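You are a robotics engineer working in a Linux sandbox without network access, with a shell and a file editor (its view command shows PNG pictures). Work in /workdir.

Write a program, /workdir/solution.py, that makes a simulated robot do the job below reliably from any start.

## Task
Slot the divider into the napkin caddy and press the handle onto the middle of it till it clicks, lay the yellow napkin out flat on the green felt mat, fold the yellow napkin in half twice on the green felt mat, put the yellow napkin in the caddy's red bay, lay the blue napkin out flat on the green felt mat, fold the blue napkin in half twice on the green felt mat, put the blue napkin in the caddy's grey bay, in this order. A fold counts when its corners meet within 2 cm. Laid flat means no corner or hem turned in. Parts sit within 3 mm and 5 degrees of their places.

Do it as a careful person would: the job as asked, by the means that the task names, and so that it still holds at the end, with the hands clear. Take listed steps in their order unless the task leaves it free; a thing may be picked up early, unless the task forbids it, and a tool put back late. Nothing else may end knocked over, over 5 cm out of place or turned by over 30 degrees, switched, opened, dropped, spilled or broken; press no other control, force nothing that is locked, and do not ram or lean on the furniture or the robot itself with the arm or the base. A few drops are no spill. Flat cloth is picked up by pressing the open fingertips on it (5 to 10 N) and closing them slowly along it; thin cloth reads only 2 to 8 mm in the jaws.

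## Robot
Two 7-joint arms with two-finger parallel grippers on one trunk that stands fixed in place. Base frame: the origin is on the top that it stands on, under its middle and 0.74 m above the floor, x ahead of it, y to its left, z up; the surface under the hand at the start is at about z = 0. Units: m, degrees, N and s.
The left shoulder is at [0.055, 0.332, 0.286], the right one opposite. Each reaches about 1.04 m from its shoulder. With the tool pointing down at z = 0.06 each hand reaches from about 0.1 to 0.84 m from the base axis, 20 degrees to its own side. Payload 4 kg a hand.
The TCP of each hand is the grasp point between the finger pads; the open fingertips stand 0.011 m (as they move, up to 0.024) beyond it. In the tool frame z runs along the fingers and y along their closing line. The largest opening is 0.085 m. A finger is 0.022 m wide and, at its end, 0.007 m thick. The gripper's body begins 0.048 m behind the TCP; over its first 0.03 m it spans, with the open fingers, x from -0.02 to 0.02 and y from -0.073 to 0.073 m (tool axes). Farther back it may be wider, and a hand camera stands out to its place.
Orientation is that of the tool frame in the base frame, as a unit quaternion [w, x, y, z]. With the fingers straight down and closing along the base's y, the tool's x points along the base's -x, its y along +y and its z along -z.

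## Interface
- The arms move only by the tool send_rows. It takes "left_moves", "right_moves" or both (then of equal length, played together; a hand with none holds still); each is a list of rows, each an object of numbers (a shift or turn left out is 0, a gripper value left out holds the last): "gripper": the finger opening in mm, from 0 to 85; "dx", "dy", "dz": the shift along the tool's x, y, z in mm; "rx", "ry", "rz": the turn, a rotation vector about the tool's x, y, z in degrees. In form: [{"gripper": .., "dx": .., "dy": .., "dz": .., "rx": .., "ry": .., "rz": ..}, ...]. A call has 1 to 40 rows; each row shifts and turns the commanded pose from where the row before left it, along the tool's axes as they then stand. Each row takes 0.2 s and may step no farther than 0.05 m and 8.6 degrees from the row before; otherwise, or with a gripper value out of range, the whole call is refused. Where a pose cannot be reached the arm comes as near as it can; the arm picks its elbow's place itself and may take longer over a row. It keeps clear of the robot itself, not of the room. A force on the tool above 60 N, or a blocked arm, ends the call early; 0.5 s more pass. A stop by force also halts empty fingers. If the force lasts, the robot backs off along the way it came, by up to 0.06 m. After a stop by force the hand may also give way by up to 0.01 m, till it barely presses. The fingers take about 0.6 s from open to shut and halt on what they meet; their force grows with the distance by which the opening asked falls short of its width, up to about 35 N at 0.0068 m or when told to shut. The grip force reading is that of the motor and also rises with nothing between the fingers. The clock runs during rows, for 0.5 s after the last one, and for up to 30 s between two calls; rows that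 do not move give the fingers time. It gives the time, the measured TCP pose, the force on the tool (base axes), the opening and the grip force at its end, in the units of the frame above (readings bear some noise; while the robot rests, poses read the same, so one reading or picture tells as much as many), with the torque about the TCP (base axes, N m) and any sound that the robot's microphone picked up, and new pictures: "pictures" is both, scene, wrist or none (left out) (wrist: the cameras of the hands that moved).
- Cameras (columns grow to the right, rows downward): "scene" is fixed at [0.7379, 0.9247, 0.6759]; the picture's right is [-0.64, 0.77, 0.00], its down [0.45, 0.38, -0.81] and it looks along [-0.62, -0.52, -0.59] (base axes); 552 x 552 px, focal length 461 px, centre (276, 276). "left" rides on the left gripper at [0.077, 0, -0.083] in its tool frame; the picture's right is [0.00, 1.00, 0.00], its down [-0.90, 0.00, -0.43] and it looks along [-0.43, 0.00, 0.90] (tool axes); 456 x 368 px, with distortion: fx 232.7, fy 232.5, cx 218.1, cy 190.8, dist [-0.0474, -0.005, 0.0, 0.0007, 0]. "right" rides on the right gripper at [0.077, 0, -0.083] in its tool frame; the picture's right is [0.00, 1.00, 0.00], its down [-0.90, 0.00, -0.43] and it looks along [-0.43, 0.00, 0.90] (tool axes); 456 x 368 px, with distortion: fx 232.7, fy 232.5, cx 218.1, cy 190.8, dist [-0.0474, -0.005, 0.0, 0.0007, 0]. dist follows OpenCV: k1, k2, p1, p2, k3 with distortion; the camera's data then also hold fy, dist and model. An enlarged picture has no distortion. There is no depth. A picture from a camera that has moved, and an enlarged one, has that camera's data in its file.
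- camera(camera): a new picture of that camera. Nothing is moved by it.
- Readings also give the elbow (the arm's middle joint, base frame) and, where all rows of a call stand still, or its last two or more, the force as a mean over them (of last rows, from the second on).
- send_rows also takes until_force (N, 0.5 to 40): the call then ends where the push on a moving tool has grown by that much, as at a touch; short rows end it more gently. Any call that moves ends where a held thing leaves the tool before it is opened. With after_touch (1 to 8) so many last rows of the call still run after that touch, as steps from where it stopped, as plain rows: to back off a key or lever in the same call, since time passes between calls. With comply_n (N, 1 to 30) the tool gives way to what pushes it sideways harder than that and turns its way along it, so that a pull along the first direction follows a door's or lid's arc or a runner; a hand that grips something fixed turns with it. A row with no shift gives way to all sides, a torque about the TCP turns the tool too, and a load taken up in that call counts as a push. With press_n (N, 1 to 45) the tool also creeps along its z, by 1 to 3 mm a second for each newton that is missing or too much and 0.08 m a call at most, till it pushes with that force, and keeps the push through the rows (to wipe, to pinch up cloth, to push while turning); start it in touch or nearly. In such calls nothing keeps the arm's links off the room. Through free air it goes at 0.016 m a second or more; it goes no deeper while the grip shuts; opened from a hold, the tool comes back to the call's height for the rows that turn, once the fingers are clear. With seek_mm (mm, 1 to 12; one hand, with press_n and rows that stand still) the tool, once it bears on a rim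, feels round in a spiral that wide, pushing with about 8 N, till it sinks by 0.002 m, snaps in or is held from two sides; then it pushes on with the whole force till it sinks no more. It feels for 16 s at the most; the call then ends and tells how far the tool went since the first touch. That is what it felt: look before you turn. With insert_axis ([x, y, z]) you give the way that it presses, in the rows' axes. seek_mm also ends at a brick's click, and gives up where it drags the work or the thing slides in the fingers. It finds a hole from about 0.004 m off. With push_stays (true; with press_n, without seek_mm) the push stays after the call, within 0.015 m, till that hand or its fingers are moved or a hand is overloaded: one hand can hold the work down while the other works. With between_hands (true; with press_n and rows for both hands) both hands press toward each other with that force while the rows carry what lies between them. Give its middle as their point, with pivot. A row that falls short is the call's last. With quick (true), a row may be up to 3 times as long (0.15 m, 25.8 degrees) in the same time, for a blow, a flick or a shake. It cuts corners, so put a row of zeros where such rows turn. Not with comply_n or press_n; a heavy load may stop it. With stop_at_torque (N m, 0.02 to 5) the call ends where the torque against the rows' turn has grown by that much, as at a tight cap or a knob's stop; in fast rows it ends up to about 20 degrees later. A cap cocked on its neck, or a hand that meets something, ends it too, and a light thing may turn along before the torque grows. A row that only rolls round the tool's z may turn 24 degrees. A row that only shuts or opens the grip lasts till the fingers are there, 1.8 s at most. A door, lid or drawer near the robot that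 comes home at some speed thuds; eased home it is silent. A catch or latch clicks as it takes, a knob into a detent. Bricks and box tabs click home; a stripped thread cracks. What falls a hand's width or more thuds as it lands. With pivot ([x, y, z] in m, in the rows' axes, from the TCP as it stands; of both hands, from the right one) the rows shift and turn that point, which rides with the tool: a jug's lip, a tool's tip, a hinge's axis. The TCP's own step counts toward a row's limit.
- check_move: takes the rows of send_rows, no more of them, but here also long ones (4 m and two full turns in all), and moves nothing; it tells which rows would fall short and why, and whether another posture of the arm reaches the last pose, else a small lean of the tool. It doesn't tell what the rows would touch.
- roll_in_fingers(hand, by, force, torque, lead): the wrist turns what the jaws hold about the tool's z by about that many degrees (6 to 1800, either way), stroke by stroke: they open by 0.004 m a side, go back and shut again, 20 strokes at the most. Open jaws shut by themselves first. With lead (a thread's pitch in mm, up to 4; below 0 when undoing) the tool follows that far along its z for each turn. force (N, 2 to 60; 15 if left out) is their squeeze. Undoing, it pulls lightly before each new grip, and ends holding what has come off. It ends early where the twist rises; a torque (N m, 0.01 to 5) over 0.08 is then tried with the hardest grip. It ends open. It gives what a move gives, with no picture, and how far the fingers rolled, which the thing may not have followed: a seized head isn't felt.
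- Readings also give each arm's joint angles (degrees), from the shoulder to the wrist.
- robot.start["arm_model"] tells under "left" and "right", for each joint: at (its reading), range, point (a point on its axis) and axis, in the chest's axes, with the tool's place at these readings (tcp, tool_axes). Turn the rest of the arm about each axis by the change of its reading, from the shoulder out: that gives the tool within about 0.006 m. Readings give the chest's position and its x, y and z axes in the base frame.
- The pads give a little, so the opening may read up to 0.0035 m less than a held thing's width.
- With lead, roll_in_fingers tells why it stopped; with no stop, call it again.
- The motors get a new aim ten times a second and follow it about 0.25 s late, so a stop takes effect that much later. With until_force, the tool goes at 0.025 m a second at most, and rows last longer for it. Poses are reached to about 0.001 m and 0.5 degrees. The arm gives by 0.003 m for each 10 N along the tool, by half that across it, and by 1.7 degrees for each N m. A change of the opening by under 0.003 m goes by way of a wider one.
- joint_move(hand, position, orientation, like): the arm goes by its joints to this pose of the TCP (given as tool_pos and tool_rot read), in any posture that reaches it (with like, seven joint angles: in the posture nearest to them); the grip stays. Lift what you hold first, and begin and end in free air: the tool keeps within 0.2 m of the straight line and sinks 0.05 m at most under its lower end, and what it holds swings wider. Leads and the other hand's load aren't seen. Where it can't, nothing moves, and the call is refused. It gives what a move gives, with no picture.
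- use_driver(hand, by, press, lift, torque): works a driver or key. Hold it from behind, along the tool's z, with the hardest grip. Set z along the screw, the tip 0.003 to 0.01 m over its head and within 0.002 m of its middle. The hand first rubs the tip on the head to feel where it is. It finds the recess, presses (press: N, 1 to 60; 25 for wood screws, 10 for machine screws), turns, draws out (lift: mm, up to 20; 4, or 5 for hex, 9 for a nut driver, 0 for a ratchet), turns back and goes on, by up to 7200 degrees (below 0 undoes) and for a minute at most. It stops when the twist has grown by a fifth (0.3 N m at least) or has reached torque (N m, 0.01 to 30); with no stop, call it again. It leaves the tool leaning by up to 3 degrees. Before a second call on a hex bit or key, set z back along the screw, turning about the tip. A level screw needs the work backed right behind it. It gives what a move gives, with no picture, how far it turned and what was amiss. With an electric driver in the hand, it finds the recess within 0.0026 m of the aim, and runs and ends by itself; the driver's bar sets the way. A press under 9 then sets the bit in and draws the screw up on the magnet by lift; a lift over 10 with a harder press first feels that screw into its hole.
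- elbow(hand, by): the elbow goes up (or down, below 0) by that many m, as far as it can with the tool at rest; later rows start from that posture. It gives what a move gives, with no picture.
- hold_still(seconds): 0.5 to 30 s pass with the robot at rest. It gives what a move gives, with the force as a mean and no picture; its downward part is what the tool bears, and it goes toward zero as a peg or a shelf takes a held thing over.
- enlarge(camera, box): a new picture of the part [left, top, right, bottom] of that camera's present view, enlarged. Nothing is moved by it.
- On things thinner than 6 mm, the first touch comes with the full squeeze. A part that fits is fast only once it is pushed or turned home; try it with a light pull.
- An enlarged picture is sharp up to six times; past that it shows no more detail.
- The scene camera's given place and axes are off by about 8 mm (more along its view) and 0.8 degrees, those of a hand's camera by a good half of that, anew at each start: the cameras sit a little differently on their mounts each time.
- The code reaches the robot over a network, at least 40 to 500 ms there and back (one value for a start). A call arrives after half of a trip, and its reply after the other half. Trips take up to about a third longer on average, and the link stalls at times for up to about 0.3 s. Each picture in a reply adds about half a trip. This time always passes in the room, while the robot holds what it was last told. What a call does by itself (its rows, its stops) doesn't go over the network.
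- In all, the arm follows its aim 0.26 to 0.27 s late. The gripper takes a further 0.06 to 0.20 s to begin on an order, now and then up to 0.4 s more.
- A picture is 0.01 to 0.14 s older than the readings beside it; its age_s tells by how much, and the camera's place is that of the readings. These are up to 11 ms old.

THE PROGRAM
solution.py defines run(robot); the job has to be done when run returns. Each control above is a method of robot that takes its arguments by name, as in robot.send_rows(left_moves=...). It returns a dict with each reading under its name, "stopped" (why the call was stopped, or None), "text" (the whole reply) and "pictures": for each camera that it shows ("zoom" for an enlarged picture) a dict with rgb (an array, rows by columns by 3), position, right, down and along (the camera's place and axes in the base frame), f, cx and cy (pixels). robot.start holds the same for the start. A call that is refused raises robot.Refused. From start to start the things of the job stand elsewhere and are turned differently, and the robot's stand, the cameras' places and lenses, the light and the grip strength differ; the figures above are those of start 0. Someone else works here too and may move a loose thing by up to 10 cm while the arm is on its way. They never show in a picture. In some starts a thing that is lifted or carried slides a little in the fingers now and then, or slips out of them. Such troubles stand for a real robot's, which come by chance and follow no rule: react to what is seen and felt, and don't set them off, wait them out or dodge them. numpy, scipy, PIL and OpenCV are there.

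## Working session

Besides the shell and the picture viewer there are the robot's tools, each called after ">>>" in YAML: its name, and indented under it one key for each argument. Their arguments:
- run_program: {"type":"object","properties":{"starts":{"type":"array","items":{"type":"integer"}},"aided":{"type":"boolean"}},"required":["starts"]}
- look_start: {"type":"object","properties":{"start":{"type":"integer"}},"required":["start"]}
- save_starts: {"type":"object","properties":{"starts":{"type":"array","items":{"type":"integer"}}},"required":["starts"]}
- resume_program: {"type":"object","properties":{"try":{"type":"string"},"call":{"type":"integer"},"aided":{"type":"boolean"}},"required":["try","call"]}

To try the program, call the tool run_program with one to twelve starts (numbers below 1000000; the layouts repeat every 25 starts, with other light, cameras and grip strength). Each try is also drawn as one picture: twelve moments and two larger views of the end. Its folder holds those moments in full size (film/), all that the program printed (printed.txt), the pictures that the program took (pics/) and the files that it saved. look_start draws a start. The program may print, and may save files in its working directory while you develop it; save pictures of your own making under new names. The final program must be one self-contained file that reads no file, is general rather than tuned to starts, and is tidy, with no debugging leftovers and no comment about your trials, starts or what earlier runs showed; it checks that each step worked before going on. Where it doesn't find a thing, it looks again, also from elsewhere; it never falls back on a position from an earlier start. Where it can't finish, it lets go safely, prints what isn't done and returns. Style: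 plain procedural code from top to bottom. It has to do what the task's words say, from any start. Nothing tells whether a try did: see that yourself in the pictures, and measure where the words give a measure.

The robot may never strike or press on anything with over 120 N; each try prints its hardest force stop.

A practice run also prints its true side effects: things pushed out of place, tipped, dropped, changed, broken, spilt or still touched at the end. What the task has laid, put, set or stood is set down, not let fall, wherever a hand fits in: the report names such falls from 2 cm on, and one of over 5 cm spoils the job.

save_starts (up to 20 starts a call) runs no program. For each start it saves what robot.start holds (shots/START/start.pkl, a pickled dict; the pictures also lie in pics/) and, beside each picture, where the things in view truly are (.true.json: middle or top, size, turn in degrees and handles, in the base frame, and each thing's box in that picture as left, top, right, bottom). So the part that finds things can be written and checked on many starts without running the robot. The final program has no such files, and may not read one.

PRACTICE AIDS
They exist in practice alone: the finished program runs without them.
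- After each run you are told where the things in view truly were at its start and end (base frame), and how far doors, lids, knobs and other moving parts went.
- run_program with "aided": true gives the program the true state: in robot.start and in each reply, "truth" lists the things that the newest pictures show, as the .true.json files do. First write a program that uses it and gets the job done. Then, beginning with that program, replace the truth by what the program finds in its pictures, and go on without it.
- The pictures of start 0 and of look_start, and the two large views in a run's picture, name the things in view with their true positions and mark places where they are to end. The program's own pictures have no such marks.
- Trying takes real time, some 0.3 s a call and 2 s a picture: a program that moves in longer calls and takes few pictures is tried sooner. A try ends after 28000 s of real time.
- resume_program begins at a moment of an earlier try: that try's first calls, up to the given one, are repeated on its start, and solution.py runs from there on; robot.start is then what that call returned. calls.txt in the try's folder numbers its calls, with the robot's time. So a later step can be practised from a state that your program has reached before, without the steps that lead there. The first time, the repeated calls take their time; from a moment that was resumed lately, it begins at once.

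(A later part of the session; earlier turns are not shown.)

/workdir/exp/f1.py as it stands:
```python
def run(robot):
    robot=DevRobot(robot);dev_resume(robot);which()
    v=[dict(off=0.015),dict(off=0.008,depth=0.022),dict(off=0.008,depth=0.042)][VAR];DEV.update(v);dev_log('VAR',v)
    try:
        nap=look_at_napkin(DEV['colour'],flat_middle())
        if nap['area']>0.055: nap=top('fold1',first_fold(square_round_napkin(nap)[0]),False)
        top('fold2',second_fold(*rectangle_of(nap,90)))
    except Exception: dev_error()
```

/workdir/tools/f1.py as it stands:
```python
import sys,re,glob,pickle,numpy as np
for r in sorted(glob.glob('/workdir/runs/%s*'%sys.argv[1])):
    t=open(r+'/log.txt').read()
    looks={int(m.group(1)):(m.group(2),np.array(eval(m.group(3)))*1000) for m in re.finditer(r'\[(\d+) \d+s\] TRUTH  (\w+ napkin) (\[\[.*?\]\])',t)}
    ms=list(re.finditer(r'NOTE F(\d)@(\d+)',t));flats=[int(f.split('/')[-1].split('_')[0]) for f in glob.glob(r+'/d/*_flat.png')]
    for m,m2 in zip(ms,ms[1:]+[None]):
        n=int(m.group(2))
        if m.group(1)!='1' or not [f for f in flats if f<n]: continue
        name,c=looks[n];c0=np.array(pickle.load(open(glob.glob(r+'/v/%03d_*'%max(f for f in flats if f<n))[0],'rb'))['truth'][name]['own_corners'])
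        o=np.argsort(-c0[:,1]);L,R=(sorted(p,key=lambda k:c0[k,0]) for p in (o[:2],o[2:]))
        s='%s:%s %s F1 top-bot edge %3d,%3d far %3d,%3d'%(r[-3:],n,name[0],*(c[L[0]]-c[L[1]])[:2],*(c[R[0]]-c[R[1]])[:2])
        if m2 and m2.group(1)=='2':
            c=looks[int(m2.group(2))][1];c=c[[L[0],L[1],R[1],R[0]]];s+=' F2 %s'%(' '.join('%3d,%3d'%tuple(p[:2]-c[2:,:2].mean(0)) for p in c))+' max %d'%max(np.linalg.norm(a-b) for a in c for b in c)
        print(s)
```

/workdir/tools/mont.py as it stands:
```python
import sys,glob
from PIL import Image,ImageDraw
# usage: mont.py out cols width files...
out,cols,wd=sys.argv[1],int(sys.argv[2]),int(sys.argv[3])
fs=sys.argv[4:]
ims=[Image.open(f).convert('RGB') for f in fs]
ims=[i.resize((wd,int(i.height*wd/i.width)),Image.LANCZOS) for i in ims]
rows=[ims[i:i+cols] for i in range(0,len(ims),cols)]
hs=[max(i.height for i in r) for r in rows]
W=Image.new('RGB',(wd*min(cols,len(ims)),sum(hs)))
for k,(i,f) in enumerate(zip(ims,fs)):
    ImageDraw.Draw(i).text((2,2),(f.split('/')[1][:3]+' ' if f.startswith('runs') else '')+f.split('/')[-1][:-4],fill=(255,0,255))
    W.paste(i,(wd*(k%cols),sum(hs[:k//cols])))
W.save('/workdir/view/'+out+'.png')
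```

View /workdir/view/a.png

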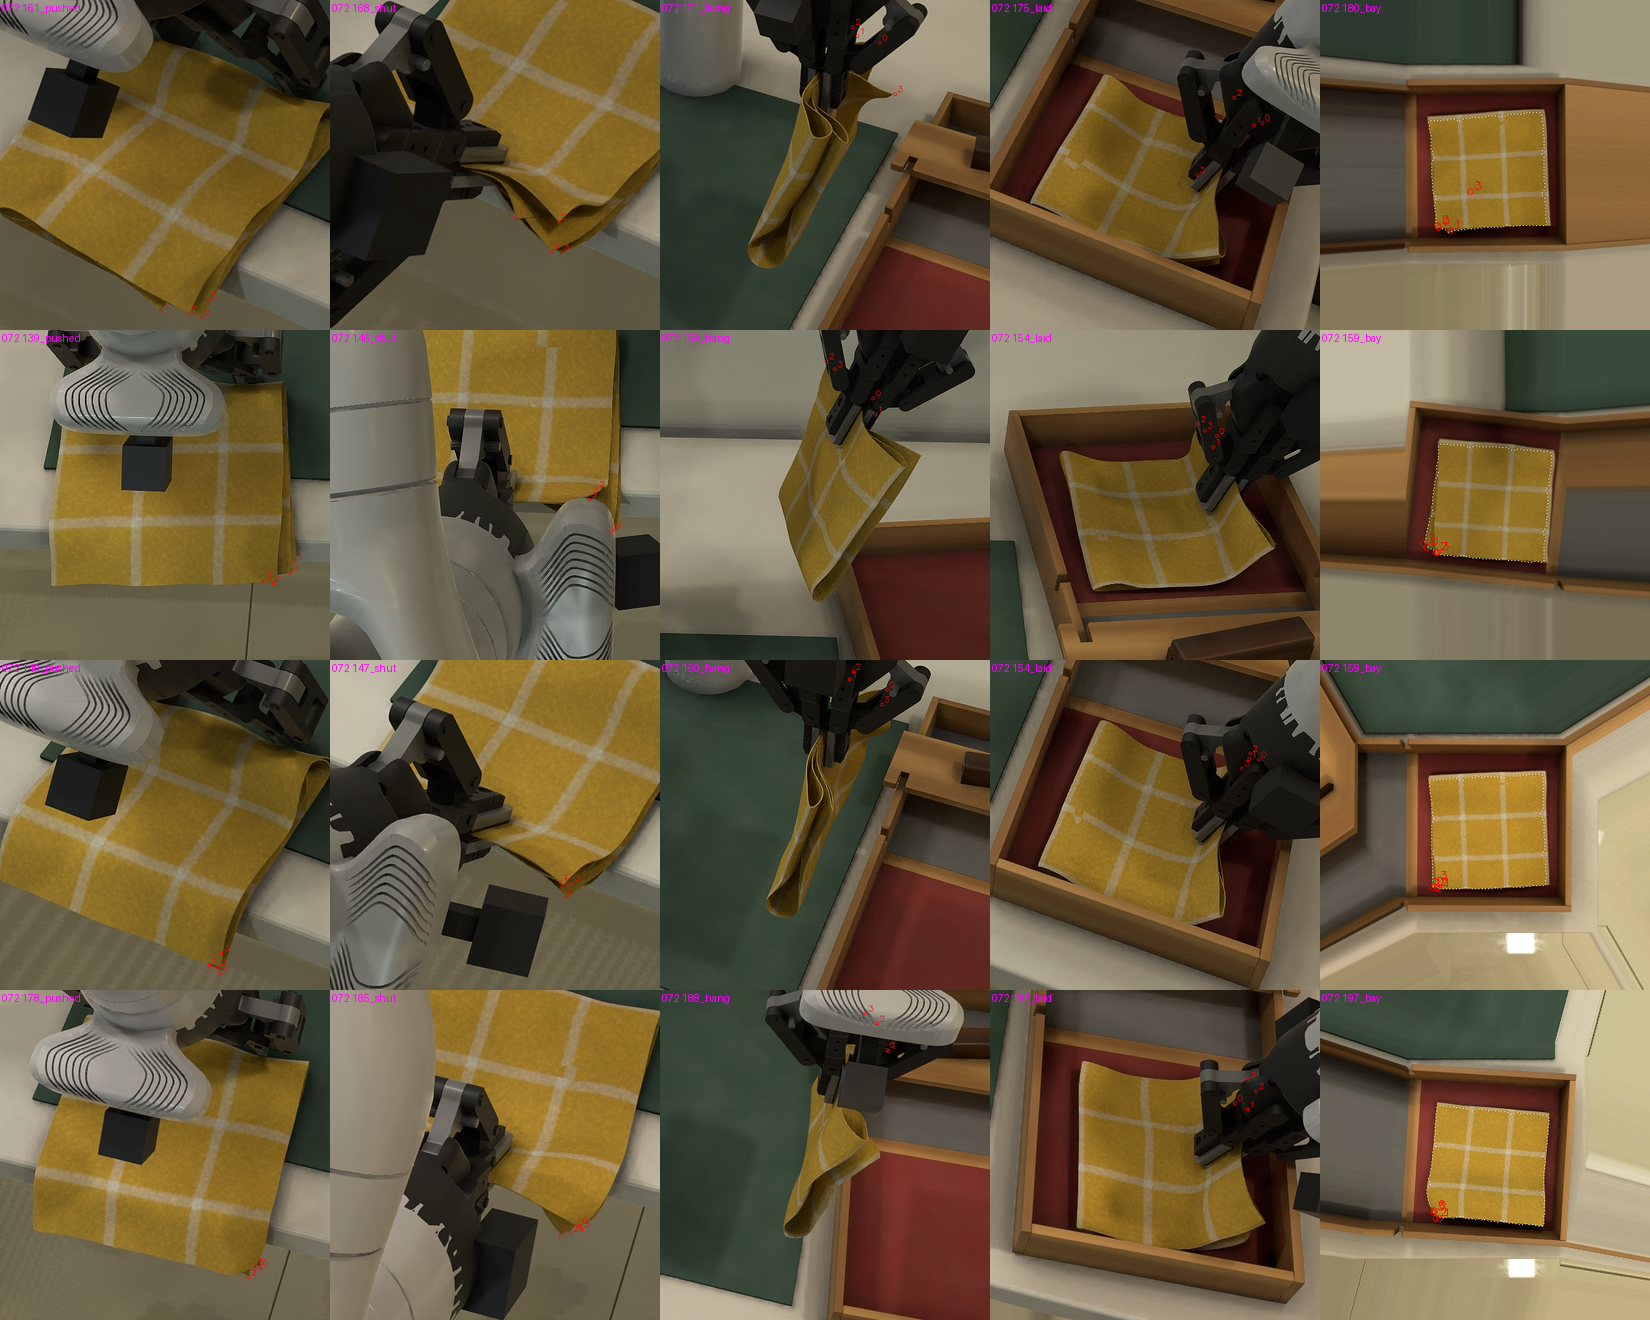

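```bash
cd /workdir && python3 tools/mont.py a 6 280 $(ls runs/072_start710/d/*_{pick,slide,stroke,hang}.png | sort | tail -12) $(ls runs/072_start704/d/*_{slide,stroke}.png | sort | sed -n '1,6p') $(ls runs/072_start707/d/*_{slide,stroke}.png | sort | sed -n '1,6p')
```

```text
(no output)
```

View /workdir/view/a.png

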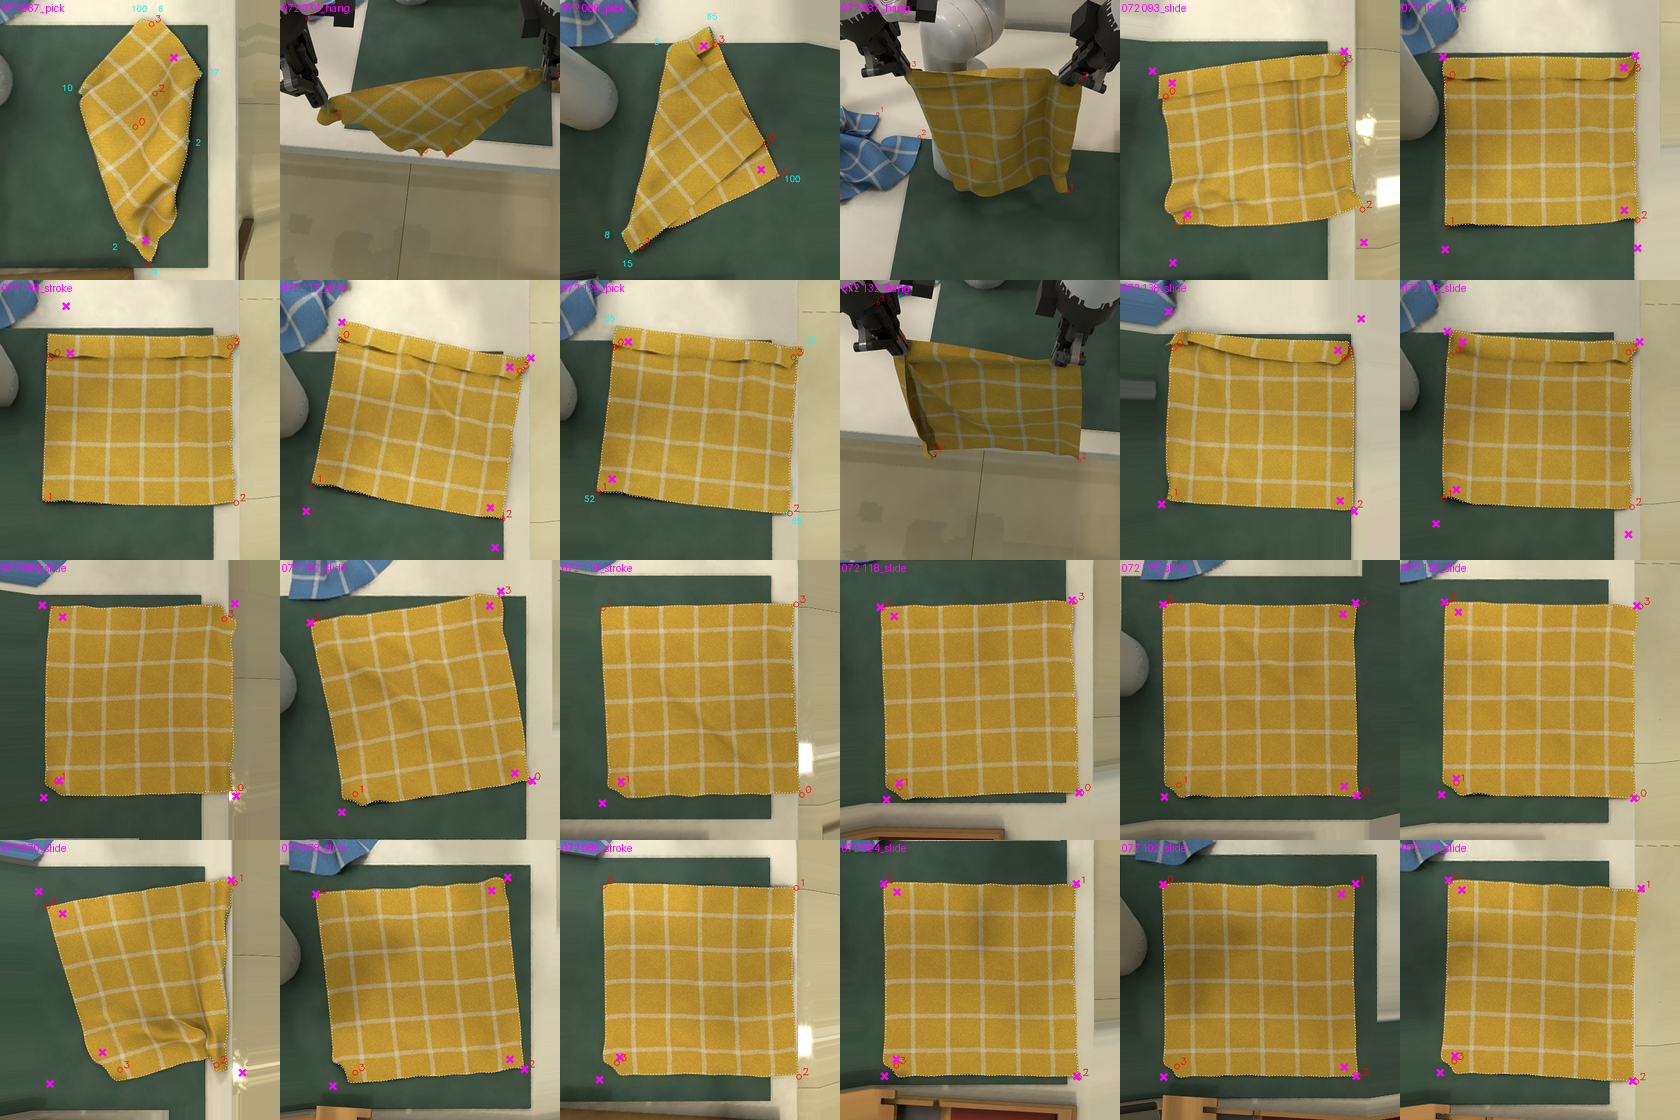

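```bash
cd /workdir && python3 tools/mont.py a 7 250 $(ls runs/072_start700/d/*_{pick,hang}.png | sort) $(ls runs/072_start705/d/*_{pick,hang}.png | sort); grep -h "choice" runs/072_start700/log.txt | cut -c1-120
```

```text
[32 80s] choice 0.13 [array([0.4104, 0.0625])] 3.981
[44 114s] choice 0.2 [array([0.3051, 0.3287])] 4.3417
[55 149s] choice 0.3374 [array([0.3223, 0.2495]), array([0.3233, 0.5002])] 8.5618
[68 200s] choice 0.6858 [array([0.3613, 0.4178]), array([0.1752, 0.4955])] inf
[68 200s] choice 0.6434 [array([0.2833, 0.2257]), array([0.3613, 0.4178])] 10.3234
[79 230s] choice 0.2 [array([0.3517, 0.369 ])] 4.8036
[90 261s] choice 0.4549 [array([0.3184, 0.5172]), array([0.2748, 0.3192])] 9.9601
[103 300s] choice 0.3148 [array([0.1569, 0.2507]), array([0.2928, 0.4142])] 31.9262
[116 340s] choice 0.2 [array([0.3135, 0.365 ])] 3.2282
[128 372s] choice 0.2 [array([0.3798, 0.2978])] 3.5576
[139 408s] choice 0.2 [array([0.2433, 0.3618])] 5.4604
[150 437s] choice 0.2 [array([0.316 , 0.2887])] 4.8429
```

View /workdir/view/a.png

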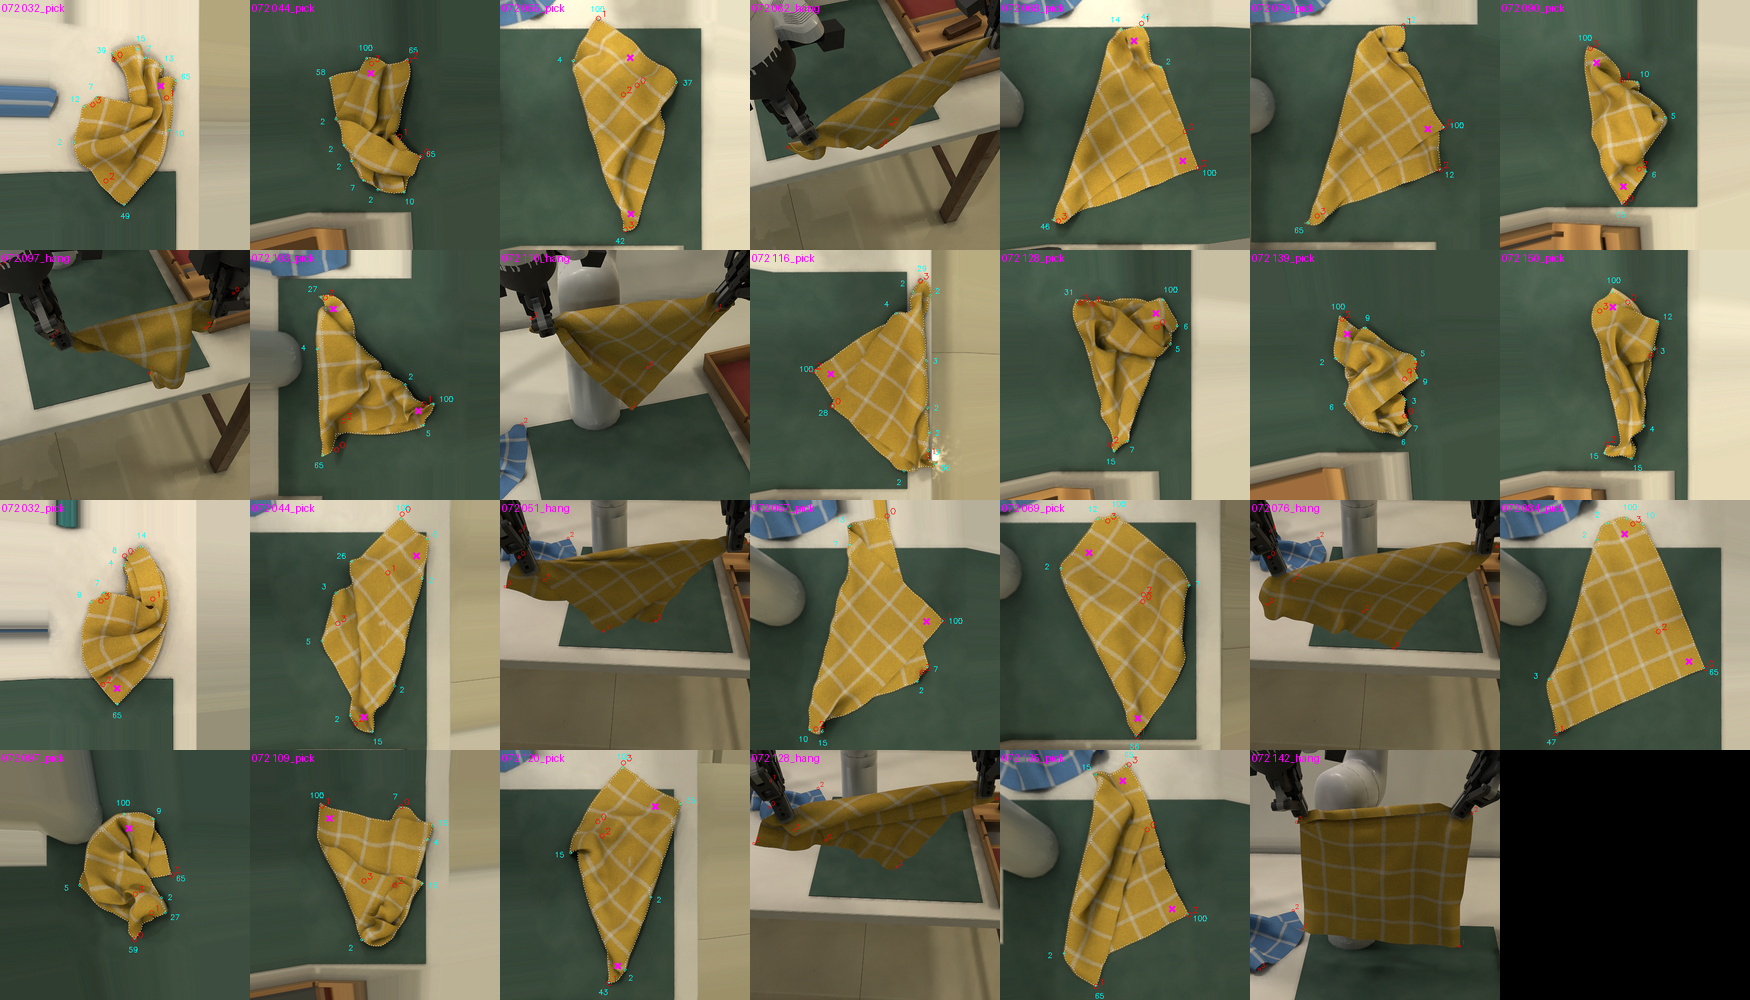

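```bash
cd /workdir && for s in 700:69,75 703:68,76 705:77,80 705:84,93; do echo $s; sed -n "${s#*:}p" runs/072_start${s%:*}/calls.log | cut -c1-220; done; grep -h "no cloth\|left the tool" runs/07[12]_*/log.txt | sed 's/.*ERROR//' | cut -c1-150 | sed 's/:[0-9]*//g' | sort | uniq -c
```

```text
700:69,75
93 270.4 spread_by_pair>pinch>touch_down [3] {'press_n': 6} L 320.4,518.0,26.1 w45.3 F0.5,-1.4,5.3 j33/1 R 275.8,318.3,26.0 w44.5 F0.2,-1.6,6.9 j67/14  
94 278.0 <lambda>>spread_by_pair>pinch [5] {'press_n': 6} L 321.1,518.1,29.1 w3.0 F0.9,1.1,5.2 j32/1 R 277.5,318.8,28.3 w2.3 F2.0,0.0,6.1 j67/14  
95 282.4 <lambda>>spread_by_pair>move [18]  L 504.4,442.5,312.4 w3.0 F0.0,0.0,-0.6 j20/3 R 496.5,243.9,309.6 w2.3 F1.0,0.2,-0.5 j43/13  
96 285.3 spread_by_pair>shift>move [22] {'until_force': 2} L 504.3,463.2,311.6 w3.0 F0.1,-0.1,-0.3 j21/4 stopped in row 11 (left hand): the force on the tool changed by as much as was asked; the commanded pose now l 
98 291.4 <lambda>>spread_by_pair>move [24]  L 176.2,456.9,34.4 w3.0 F-0.5,0.1,0.1 j36/9 R 168.9,249.1,34.5 w2.3 F0.5,0.2,-0.5 j56/4  
99 293.0 spread_by_pair>let_go>set_grip [2]  L 176.2,456.9,34.4 w28.5 F0.5,0.1,-0.5 j36/9 R 169.0,249.1,34.4 w28.6 F-0.4,-0.3,-0.4 j56/4  
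100 295.2 spread_by_pair>let_go>move [7]  L 176.0,456.8,103.6 w28.5 F-0.3,-0.1,0.0 j16/8 R 175.5,249.3,102.7 w28.6 F0.6,0.4,-0.8 j51/4  
703:68,76
91 253.7 look_at_napkin>look_down>travel [20]  L 431.8,386.6,352.8 w85.5 F-0.3,-0.2,0.8 j22/-26 R 349.2,-99.5,242.8 w85.3 F0.9,-0.6,0.2 j12/19  
94 258.4 pinch>touch_down>travel [12]  L 373.9,432.1,113.6 w43.6 F0.1,0.2,0.1 j24/-10 R 283.2,229.3,113.6 w43.9 F0.0,0.3,0.1 j49/13  
95 260.7 pinch>touch_down>move [8]  L 375.0,436.3,28.7 w43.6 F0.5,-0.6,0.2 j33/-3 R 279.6,222.4,29.0 w43.9 F0.2,0.2,0.2 j55/11  
96 262.1 spread_by_pair>pinch>touch_down [3] {'press_n': 6} L 375.7,436.0,26.1 w44.4 F-1.6,-0.3,8.1 j34/-2 R 279.9,222.9,22.9 w44.5 F-0.1,-1.1,3.3 j55/11  
97 263.5 spread_by_pair>pinch>touch_down [3] {'press_n': 6} L 375.6,436.0,26.1 w44.4 F-0.6,-0.1,5.6 j34/-2 R 280.0,223.1,22.7 w44.5 F0.2,-0.6,5.7 j55/11  
98 271.1 <lambda>>spread_by_pair>pinch [5] {'press_n': 6} L 375.9,436.0,28.4 w2.5 F0.5,-1.8,4.9 j33/-2 R 280.2,223.4,25.0 w2.3 F-0.5,-0.6,7.3 j55/11  
99 275.4 <lambda>>spread_by_pair>move [18]  L 177.4,494.6,311.2 w2.7 F0.9,0.0,0.7 j9/3 R 176.3,262.4,311.6 w1.9 F-0.1,-0.4,-0.4 j39/1  
100 278.4 spread_by_pair>shift>move [11] {'until_force': 2} L 177.8,516.5,310.8 w2.7 F-0.4,0.4,-0.6 j11/4 stopped in row 11 (left hand): the force on the tool changed by as much as was asked; the commanded pose now l 
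102 284.1 <lambda>>spread_by_pair>move [22]  L 448.1,498.4,34.3 w2.7 F-0.4,-0.5,-0.1 j38/1 R 450.5,262.6,35.5 w1.9 F0.5,0.7,-0.5 j64/4  
705:77,80
102 312.9 <lambda>>trail>pinch [5] {'press_n': 6} L 151.7,355.4,29.8 w3.8 F1.6,0.4,9.9 j45/-1  
103 318.4 <lambda>>trail>move [23]  L 301.0,156.4,381.5 w2.7 F-0.4,0.2,-0.9 j14/-24  
104 323.9 <lambda>>trail>move [23]  L 290.9,557.4,37.3 w3.6 F0.5,-1.1,3.8 j32/-9  
105 326.4 trail>let_go>set_grip [2]  L 290.4,557.1,37.9 w28.0 F-0.4,0.3,-0.1 j32/-9  
705:84,93
111 339.6 pinch>touch_down>move [9]  L 230.3,369.0,31.1 w44.1 F0.3,1.1,0.2 j37/-16  
112 341.1 trail>pinch>touch_down [3] {'press_n': 6} L 229.7,367.9,28.0 w44.1 F1.3,2.6,7.0 j38/-16  
113 348.7 <lambda>>trail>pinch [5] {'press_n': 6} L 229.2,367.9,29.6 w2.2 F0.8,-0.2,6.2 j37/-16  
114 354.4 <lambda>>trail>move [24]  L 296.8,155.2,383.3 w2.2 F-0.1,1.7,-0.2 j9/-46  
115 359.9 <lambda>>trail>move [23]  L 291.1,555.8,36.3 w2.2 F-0.2,-1.2,0.2 j33/-19  
116 361.3 trail>let_go>set_grip [2]  L 291.2,555.8,36.3 w28.1 F0.3,0.5,0.4 j33/-19  
117 363.6 trail>let_go>move [7]  L 291.1,556.3,104.7 w28.1 F0.3,0.3,0.3 j25/-31  
118 367.1 look_at_napkin>look_down>travel [13]  L 234.0,547.2,326.3 w85.1 F-0.5,0.8,-0.1 j13/-37 R 351.0,-99.9,243.6 w85.2 F0.0,0.4,-0.3 j12/26  
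121 373.1 pinch>touch_down>travel [17]  L 294.8,528.5,113.3 w44.4 F0.1,-0.5,-0.5 j19/-14 R 351.5,286.8,112.1 w44.2 F-0.3,0.1,-0.9 j62/11  
122 375.5 pinch>touch_down>move [8]  L 293.5,534.3,29.6 w44.4 F-0.5,-0.2,-0.5 j32/-6 R 353.5,279.4,28.5 w44.2 F-0.3,-0.4,-0.4 j66/12  
      1  Setback('stopped in row 12 (left hand) the held thing left the tool; the commanded pose is now the measured one') open_up > <lambda> > tra
      1  Setback('stopped in row 14 (right hand) the held thing left the tool; the commanded pose is now the measured one') <lambda> > spread_by_pair
      1  Setback('stopped in row 17 (left hand) the held thing left the tool; the commanded pose is now the measured one') open_up > <lambda> > tra
      1  Setback('stopped in row 3 (left hand) the held thing left the tool; the commanded pose is now the measured one') open_up > <lambda> > spre
      1  Setback('stopped in row 3 (left hand) the held thing left the tool; the commanded pose is now the measured one') open_up > <lambda> > trai
      1  Setback('stopped in row 6 (left hand) the held thing left the tool; the commanded pose is now the measured one') attempt > <lambda> > pres
      1  Setback('the left hand has no cloth') flatten_once > open_up > <lambda> > trail > check_hold
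      2  Setback('the left hand has no cloth') open_up > <lambda> > trail > pinch > check_hold
      2  Setback('the right hand has no cloth') flatten_once > open_up > <lambda> > spread_by_pair > check_hold
      7  Setback('the right hand has no cloth') open_up > <lambda> > spread_by_pair > pinch > check_hold
```

```bash
cd /workdir && grep -B1 -h ">pinch \[" runs/07[12]_*/calls.log | grep -B1 " w-\?0\.[0-5]" | cut -c1-220 | sed "s/{'press_n': 6}//; s/[a-z_<>]*>pinch//"; grep -h ">pinch \[" runs/07[12]_*/calls.log | wc -l;  grep -E "^(7[2-5]|8[7-9]|9[01]) " runs/072_start705/calls.log | cut -c1-200
```

```text
334 801.5 >touch_down [3]  L 143.8,443.1,27.2 w44.0 F-2.1,1.4,3.6 j43/-2 R 316.9,328.9,28.1 w44.5 F-0.1,-1.2,6.1 j75/-42  
335 808.6  [5]  L 143.4,442.8,29.2 w4.0 F-0.6,0.0,3.7 j43/-2 R 316.6,329.1,29.6 w0.0 F-1.7,-1.6,4.8 j75/-41  
--
104 288.5 >touch_down [3]  L 290.8,333.4,26.5 w44.5 F-0.4,0.7,7.0 j31/-1  
105 296.1  [5]  L 291.2,332.9,28.7 w0.1 F-0.5,-0.2,6.7 j31/-1  
--
368 914.6 >touch_down [3]  L 203.3,384.1,28.7 w45.4 F2.1,-0.9,5.7 j39/14 R 375.4,290.2,28.6 w44.5 F1.1,-1.3,5.9 j73/-18  
369 922.6  [5]  L 202.9,384.0,30.8 w2.1 F-0.1,-2.9,9.3 j38/14 R 374.6,292.0,30.8 w0.0 F0.3,0.6,6.7 j73/-18  
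--
268 665.5 >touch_down [3]  L 449.9,501.6,26.3 w44.8 F-0.3,-1.2,7.4 j40/-7 R 446.6,270.8,26.5 w45.2 F-1.1,-1.3,6.6 j69/-20  
269 668.5  [5]  L 449.8,502.3,27.2 w2.6 F-0.7,-1.1,6.2 j40/-7 R 447.5,271.5,26.9 w0.0 F0.1,-0.7,7.0 j69/-19  
--
114 266.3 >touch_down [3]  L 137.3,522.3,27.0 w44.0 F-0.6,1.7,4.3 j33/-6 R 245.5,239.8,25.7 w45.0 F0.0,-1.3,4.8 j56/-8  
115 273.3  [5]  L 137.5,522.7,29.1 w2.8 F1.8,-0.6,6.4 j32/-6 R 246.5,240.0,28.2 w0.1 F1.1,1.2,5.1 j55/-8  
--
140 321.0 >touch_down [3]  L 301.9,565.8,25.8 w44.6 F-0.6,-1.1,9.3 j34/-8 R 338.6,299.7,26.0 w43.6 F0.6,-3.2,7.7 j69/-13  
141 328.4  [5]  L 300.1,565.3,28.2 w2.7 F-2.5,-1.0,5.6 j34/-8 R 339.2,300.6,28.0 w0.0 F1.6,-0.4,5.2 j69/-12  
--
71 210.4 >touch_down [3]  L 360.4,414.1,26.5 w45.2 F-0.9,0.7,5.0 j35/-9 R 282.6,224.9,26.9 w44.8 F-0.3,-0.9,3.9 j56/18  
72 217.8  [5]  L 359.8,414.1,28.9 w2.4 F-0.6,0.5,5.6 j34/-9 R 280.2,226.2,29.2 w0.5 F-2.1,0.9,5.6 j55/18  
--
61 166.0 >touch_down [3]  L 341.5,449.9,26.6 w44.1 F-0.6,-0.5,5.1 j36/-20 R 264.9,235.4,25.8 w44.0 F0.1,-2.0,5.7 j55/11  
62 173.5  [5]  L 340.3,450.2,28.8 w2.5 F-0.5,0.1,5.1 j36/-20 R 264.7,236.5,27.1 w0.0 F-0.2,-1.1,6.0 j55/11  
--
35 85.0 >touch_down [3]  L 315.9,68.6,24.2 w44.4 F-0.3,-0.9,5.7 j37/-17  
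36 92.2  [5]  L 316.3,68.4,26.4 w0.2 F-0.9,0.9,6.4 j37/-17  
241
72 209.2 spread_by_pair>pinch>touch_down [3] {'press_n': 6} L 292.2,565.1,25.7 w44.8 F0.1,-0.9,6.8 j34/5 R 214.8,305.2,27.1 w44.3 F-1.0,-2.3,5.1 j58/18  
73 216.9 <lambda>>spread_by_pair>pinch [5] {'press_n': 6} L 292.7,565.8,28.4 w2.6 F-0.6,0.0,6.0 j33/5 R 214.5,307.2,29.4 w1.3 F-1.3,0.6,5.3 j58/18  
74 221.8 <lambda>>spread_by_pair>move [20]  L 454.0,517.0,304.3 w2.6 F0.5,0.4,-0.5 j18/15 R 508.6,249.5,301.3 w1.1 F1.2,-0.1,0.1 j45/11  
75 225.7 spread_by_pair>shift>move [15] {'until_force': 2} L 445.5,551.7,303.5 w2.6 F0.6,-0.1,0.0 j19/16  
87 254.5 spread_by_pair>pinch>touch_down [3] {'press_n': 6} L 330.9,431.6,26.7 w45.3 F-0.3,0.5,7.3 j34/-5 R 229.4,229.6,25.0 w44.5 F-0.4,-2.0,5.3 j54/20  
88 266.8 <lambda>>spread_by_pair>pinch [5] {'press_n': 6} L 331.0,431.9,29.0 w2.5 F-0.2,-0.6,5.3 j33/-5 R 231.1,230.0,25.3 w0.6 F0.3,0.2,5.4 j54/20  
89 271.0 <lambda>>spread_by_pair>move [17]  L 160.4,491.3,310.0 w2.5 F0.2,-0.2,0.7 j7/14 R 160.5,260.2,310.4 w0.3 F-0.4,0.4,-0.6 j31/9  
90 279.9 <genexpr>>attempt>clear_hands [40] {'until_force': 6} L 159.8,492.3,111.1 w2.5 F0.5,-0.8,-0.5 j28/12  
91 284.1 <genexpr>>attempt>clear_hands [17] {'until_force': 6} L 159.8,492.9,35.8 w2.5 F-0.3,0.3,1.0 j40/10  
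```

```bash
cd /workdir && sed -n '/^def first_fold/,/^def by_lower/p' runs/071_start605/solution.py; python3 tools/f1.py 071; python3 tools/f1.py 070; cat /tmp/sh.py; python3 /tmp/sh.py 072
```

```text
def first_fold(square):
    """Lift the flat napkin by its middle line and lay it down doubled, so that one end juts out over the table's edge."""
    middle, line = square.mean(0), 90 + wrap(heading(square[1] - square[0]), 90)
    hem = np.array([STATE["front"] + OVERHANG - 0.005 - SIDE / 2, STATE["mat"][0][1] - 0.025])
    places = [(middle, z, line, 0) for z in (MAT_TOP, 0.07, 0.15)] + [((middle + hem) / 2 + (0, 0.025), 0.155, 45, 12)]
    places += [(hem - (0, ahead), z, 0, np.interp(ahead, (0, 0.1), (25, 0))) for ahead, z in FOLDING_ARC]
    wanted = {hand: [stance(xy + sign * (SIDE / 2 - (0.019 if i else 0.017)) * toward(yaw), z, yaw, (0, lean * (sign < 0)))
                     for i, (xy, z, yaw, lean) in enumerate(places)] for hand, sign in zip(HANDS, (1, -1))}
    for i, change in ((0, (-0.002, 0, 0)), (-3, (0, 0, -0.004)), (-2, (0, -0.005, -0.005)), (-1, (0, -0.005, 0))):
        wanted["left"][i][:3] += change
    ways = planned(wanted, [(0, 15, 0), (5, 15, 10)] + [(10, 20, 20)] * 5 + [(8, 20, 15), (5, 20, 10), (8, 20, 10), (8, 20, 15)])
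    pinch(ways, 50)
    move(stages(ways, 1, 5), step=0.02, settle=4)
    check_hold(HANDS)
    move(stages(ways, 5, -2), step=0.015)
    check_hold(HANDS)
    let_go(stages(ways, -2))
    return hem - (0, 0.066)


def by_lower_tip(xy, z, pitch, mm):
600:160 y F1 top-bot edge  -8,  8 far  -9, -7 F2  -8,  0   3, -3   2, -3  -2,  3 max 12
600:323 y F1 top-bot edge  10, 14 far  10, -5
601:243 y F1 top-bot edge  11, 12 far   1, -2
603:169 y F1 top-bot edge   1,  9 far  -4, -3 F2  -3,  8   9, -4  10, -9 -10,  9 max 27
603:273 y F1 top-bot edge  -8, 11 far  -1,  1 F2 -16,-23   0,-42   9,-15  -9, 15 max 58
603:398 y F1 top-bot edge   3, 12 far   5,  0 F2 -13, -4   6,-26   3,  0  -3,  0 max 29
604:144 y F1 top-bot edge   5, 17 far   5,  2 F2  -3,  0  -2,-23   3, -2  -3,  2 max 25
605:178 y F1 top-bot edge  -1,  4 far   6,  1 F2   0, -2   4, -5   4,  0  -4,  0 max 10
605:318 y F1 top-bot edge  14,  6 far  15, -8
609:170 y F1 top-bot edge   4, 11 far   1,  3 F2   7,  2   1, -4   8, -8  -8,  8 max 23
609:307 y F1 top-bot edge  -2, 14 far  -5, -1 F2   4, -1  10,-18   8,-13  -8, 13 max 36
611:167 y F1 top-bot edge  10, 13 far  -5,  3
611:365 y F1 top-bot edge   1, 21 far   2, -1
613:180 y F1 top-bot edge  16, 12 far   8, -2
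613:284 y F1 top-bot edge   4, 11 far   9,  5 F2  -1,  4   0, -8   5, -1  -5,  1 max 12
618:212 y F1 top-bot edge   4,  9 far  -3, -4
618:384 y F1 top-bot edge  12, 11 far  10,  2 F2   1,  0   5,-11   5,  0  -5,  0 max 15
619:201 y F1 top-bot edge   3, -7 far   5,  3 F2   9, -2   1,  0   6,  0  -6,  0 max 16
619:344 b F1 top-bot edge  15, 15 far  -3, -1
624:235 y F1 top-bot edge   5, 14 far  11, -1 F2   8,-26   9,-18  12, -5 -12,  5 max 37
624:351 y F1 top-bot edge  -9,  4 far  -5, -4 F2  -4,-29   0,-39   0,  0   0,  0 max 41
import sys,re,glob,pickle,numpy as np
rows=[]
for r in sorted(glob.glob('/workdir/runs/071*')+glob.glob('/workdir/runs/068*')):
    t=open(r+'/log.txt').read();calls=open(r+'/calls.log').read().split('\n')
    looks={int(m.group(1)):(m.group(2),np.array(eval(m.group(3)))*1000) for m in re.finditer(r'\[(\d+) \d+s\] TRUTH  (\w+ napkin) (\[\[.*?\]\])',t)}
    flats=[int(f.split('/')[-1].split('_')[0]) for f in glob.glob(r+'/d/*_flat.png')]
    for m in re.finditer(r'NOTE F1@(\d+)',t):
        n=int(m.group(1))
        if not [f for f in flats if f<n]: continue
        fl=max(f for f in flats if f<n)
        name,c=looks[n];v=pickle.load(open(glob.glob(r+'/v/%03d_*'%fl)[0],'rb'));c0=np.array(v['truth'][name]['own_corners'])*1000
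        o=np.argsort(-c0[:,1]);L,R=(sorted(p,key=lambda k:c0[k,0]) for p in (o[:2],o[2:]))
        d=lambda a,b:np.linalg.norm(c0[a]-c0[b])
        e,f=(c[L[0]]-c[L[1]])[:2],(c[R[0]]-c[R[1]])[:2]
        pin=[l for l in calls if l and fl<int(l.split()[0])<n and 'first_fold>pinch ' in l][0]
        P=[np.array(eval(x)) for x in re.findall(r' [LR] (\S+)',pin)];W=re.findall(r' w(\S+)',pin)
        off=[(P[0]-(c0[L[0]]+c0[L[1]])/2)[:2],(P[1]-(c0[R[0]]+c0[R[1]])/2)[:2]]
        org=v['mat'][0]*1000+[222,-25,0]
        print(r[-3:],n,L[0],'diag %3d'%(d(L[0],R[1])-d(L[1],R[0])),'sides %d %d %d %d'%(d(L[0],L[1]),d(R[0],R[1]),d(L[0],R[0]),d(L[1],R[1])),'pin %2d,%3d %2d,%3d'%(*off[0],*off[1]),*W,'gam %3d'%((e[0]+f[0])/2+(e[1]-f[1])/2),'| Lt,Lb,Rt,Rb',' '.join('%4d,%3d,%3d'%tuple(c[k]-org) for k in (L[0],L[1])),' '.join('%4d,%3d'%tuple((c[k]-org)[:2]) for k in (R[0],R[1])))
503 95 3 diag   3 sides 276 277 270 268 pin  0,-19  0, 14 2.0 1.8 gam   7 | Lt,Lb,Rt,Rb   26,  0,-22   21,-13,-32 -237,  3 -235,  2
507 107 2 diag   8 sides 275 276 267 274 pin -1,-14 -1, 15 1.8 2.4 gam   8 | Lt,Lb,Rt,Rb   24,  0,-18   24, -8,-19 -236,  0 -244,  1
512 150 3 diag  -4 sides 276 275 276 273 pin -1,-20  0, 17 2.0 1.8 gam  -1 | Lt,Lb,Rt,Rb   11,-10,-32   14,-14,-39 -230, -1 -227, -2
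514 124 0 diag   6 sides 278 272 269 269 pin -1,-18  0, 15 4.5 1.8 gam   7 | Lt,Lb,Rt,Rb   21, -5,-39   20,-15,-40 -221,  1 -227, -1
520 84 2 diag  12 sides 274 275 269 274 pin  3,-18 -1, 15 2.4 2.3 gam   7 | Lt,Lb,Rt,Rb   27,  0,-18   24, -2,-16 -237,  1 -246,  0
523 108 0 diag   0 sides 276 278 273 272 pin  0,-19  2, 15 3.8 2.6 gam  11 | Lt,Lb,Rt,Rb   32, -9,-34   24,-22,-38 -226,  2 -228,  1
600 160 3 diag  -3 sides 275 275 277 274 pin -3,-21  0, 19 2.1 5.3 gam  -1 | Lt,Lb,Rt,Rb   19, -7,-18   27,-15,-25 -247,-14 -238, -7
600 323 0 diag  21 sides 271 267 264 270 pin  0,-19 -5,  9 2.1 3.7 gam  19 | Lt,Lb,Rt,Rb   21, -2,-30   11,-16,-35 -226, -6 -236, -1
601 243 3 diag   1 sides 277 276 270 275 pin -4,-19  0, 17 2.0 2.3 gam  13 | Lt,Lb,Rt,Rb   29,  0,-16   18,-11,-33 -236,  1 -237,  3
603 169 3 diag   0 sides 276 278 275 274 pin  0,-22  0, 15 4.4 3.6 gam   4 | Lt,Lb,Rt,Rb   19, -3,-24   18,-12,-33 -242, -7 -238, -4
603 273 1 diag   0 sides 277 276 275 274 pin -1,-19  2, 19 4.1 4.5 gam   0 | Lt,Lb,Rt,Rb   13, -2,-29   21,-13,-33 -236,  1 -235,  0
603 398 2 diag   5 sides 274 268 273 273 pin -1,-19 -1, 17 5.0 1.8 gam  10 | Lt,Lb,Rt,Rb   18, -2,-31   15,-14,-33 -234, -2 -239, -2
604 144 2 diag   7 sides 273 273 270 273 pin -5,-17  0, 17 3.8 2.0 gam  12 | Lt,Lb,Rt,Rb   22, -2,-27   17,-19,-30 -235,  0 -240, -1
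605 178 2 diag   4 sides 276 278 273 277 pin -1,-19 -1, 19 2.4 2.1 gam   4 | Lt,Lb,Rt,Rb   18, -2,-23   19, -6,-25 -238,  2 -244,  1
605 318 0 diag  23 sides 275 271 266 271 pin  0,-14 -5, 16 3.1 2.1 gam  21 | Lt,Lb,Rt,Rb   28,  0,-20   14, -6,-23 -230, -4 -245,  3
609 170 0 diag   0 sides 277 272 275 263 pin  0,-18  0, 13 1.8 2.0 gam   6 | Lt,Lb,Rt,Rb   27, -2,-27   23,-13,-28 -234,  1 -235, -1
609 307 1 diag  -6 sides 272 278 272 271 pin -5,-17 -1, 17 2.2 1.9 gam   4 | Lt,Lb,Rt,Rb   30, -2, -5   32,-16,-16 -242,  2 -237,  3
611 167 3 diag  -5 sides 277 276 273 276 pin -1,-20  2, 17 2.2 1.9 gam   7 | Lt,Lb,Rt,Rb   30,  0,-20   20,-13,-33 -240,  5 -235,  2
611 365 2 diag   5 sides 277 277 273 271 pin  0,-15  0, 18 5.8 2.0 gam  12 | Lt,Lb,Rt,Rb   29,  0,-14   28,-21,-16 -239,  2 -241,  3
613 180 2 diag   5 sides 270 273 265 274 pin -6,-18 -3, 15 4.2 1.9 gam  19 | Lt,Lb,Rt,Rb   28, -6,-25   12,-18,-33 -233,  0 -241,  1
613 284 0 diag  12 sides 277 274 269 279 pin  1,-21 -1, 16 1.6 1.7 gam   9 | Lt,Lb,Rt,Rb   30, -1,-20   26,-12,-20 -236, -1 -245, -6
618 212 1 diag -13 sides 269 276 271 273 pin -6,-17 -1, 18 4.4 3.2 gam   7 | Lt,Lb,Rt,Rb   32, -3, -7   28,-12,-25 -240,  0 -237,  4
618 384 0 diag  12 sides 275 277 273 275 pin -2,-20 -2, 17 1.8 2.0 gam  15 | Lt,Lb,Rt,Rb   31, -1,-17   19,-12,-23 -233,  1 -243,  0
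619 201 2 diag  -1 sides 277 275 276 274 pin  1,-18  0, 17 3.9 1.9 gam  -1 | Lt,Lb,Rt,Rb   29,-11,-23   26, -4,-20 -236,  1 -241, -1
619 344 1 diag   4 sides 276 278 275 272 pin  0,-19  0, 17 1.8 1.9 gam  14 | Lt,Lb,Rt,Rb   32,  0,-18   17,-15,-32 -238,  1 -235,  2
624 235 0 diag  14 sides 276 274 271 274 pin  0,-19  0, 16 4.0 2.4 gam  15 | Lt,Lb,Rt,Rb   19, -3,-33   14,-17,-32 -227,  0 -238,  0
624 351 1 diag  -1 sides 272 276 274 274 pin -4,-20  0, 20 2.2 2.0 gam  -3 | Lt,Lb,Rt,Rb   13,-10,-24   22,-14,-30 -241,  0 -236,  3
```

```bash
cd /workdir && python3 tools/mont.py a 6 300 $(for s in 616 701 702 703 704 707 709 713 718; do ls runs/072_start$s/d/*_flat.png | head -1; ls runs/072_start$s/d/*_fold1.png | head -1; done)
```

```text
(no output)
```

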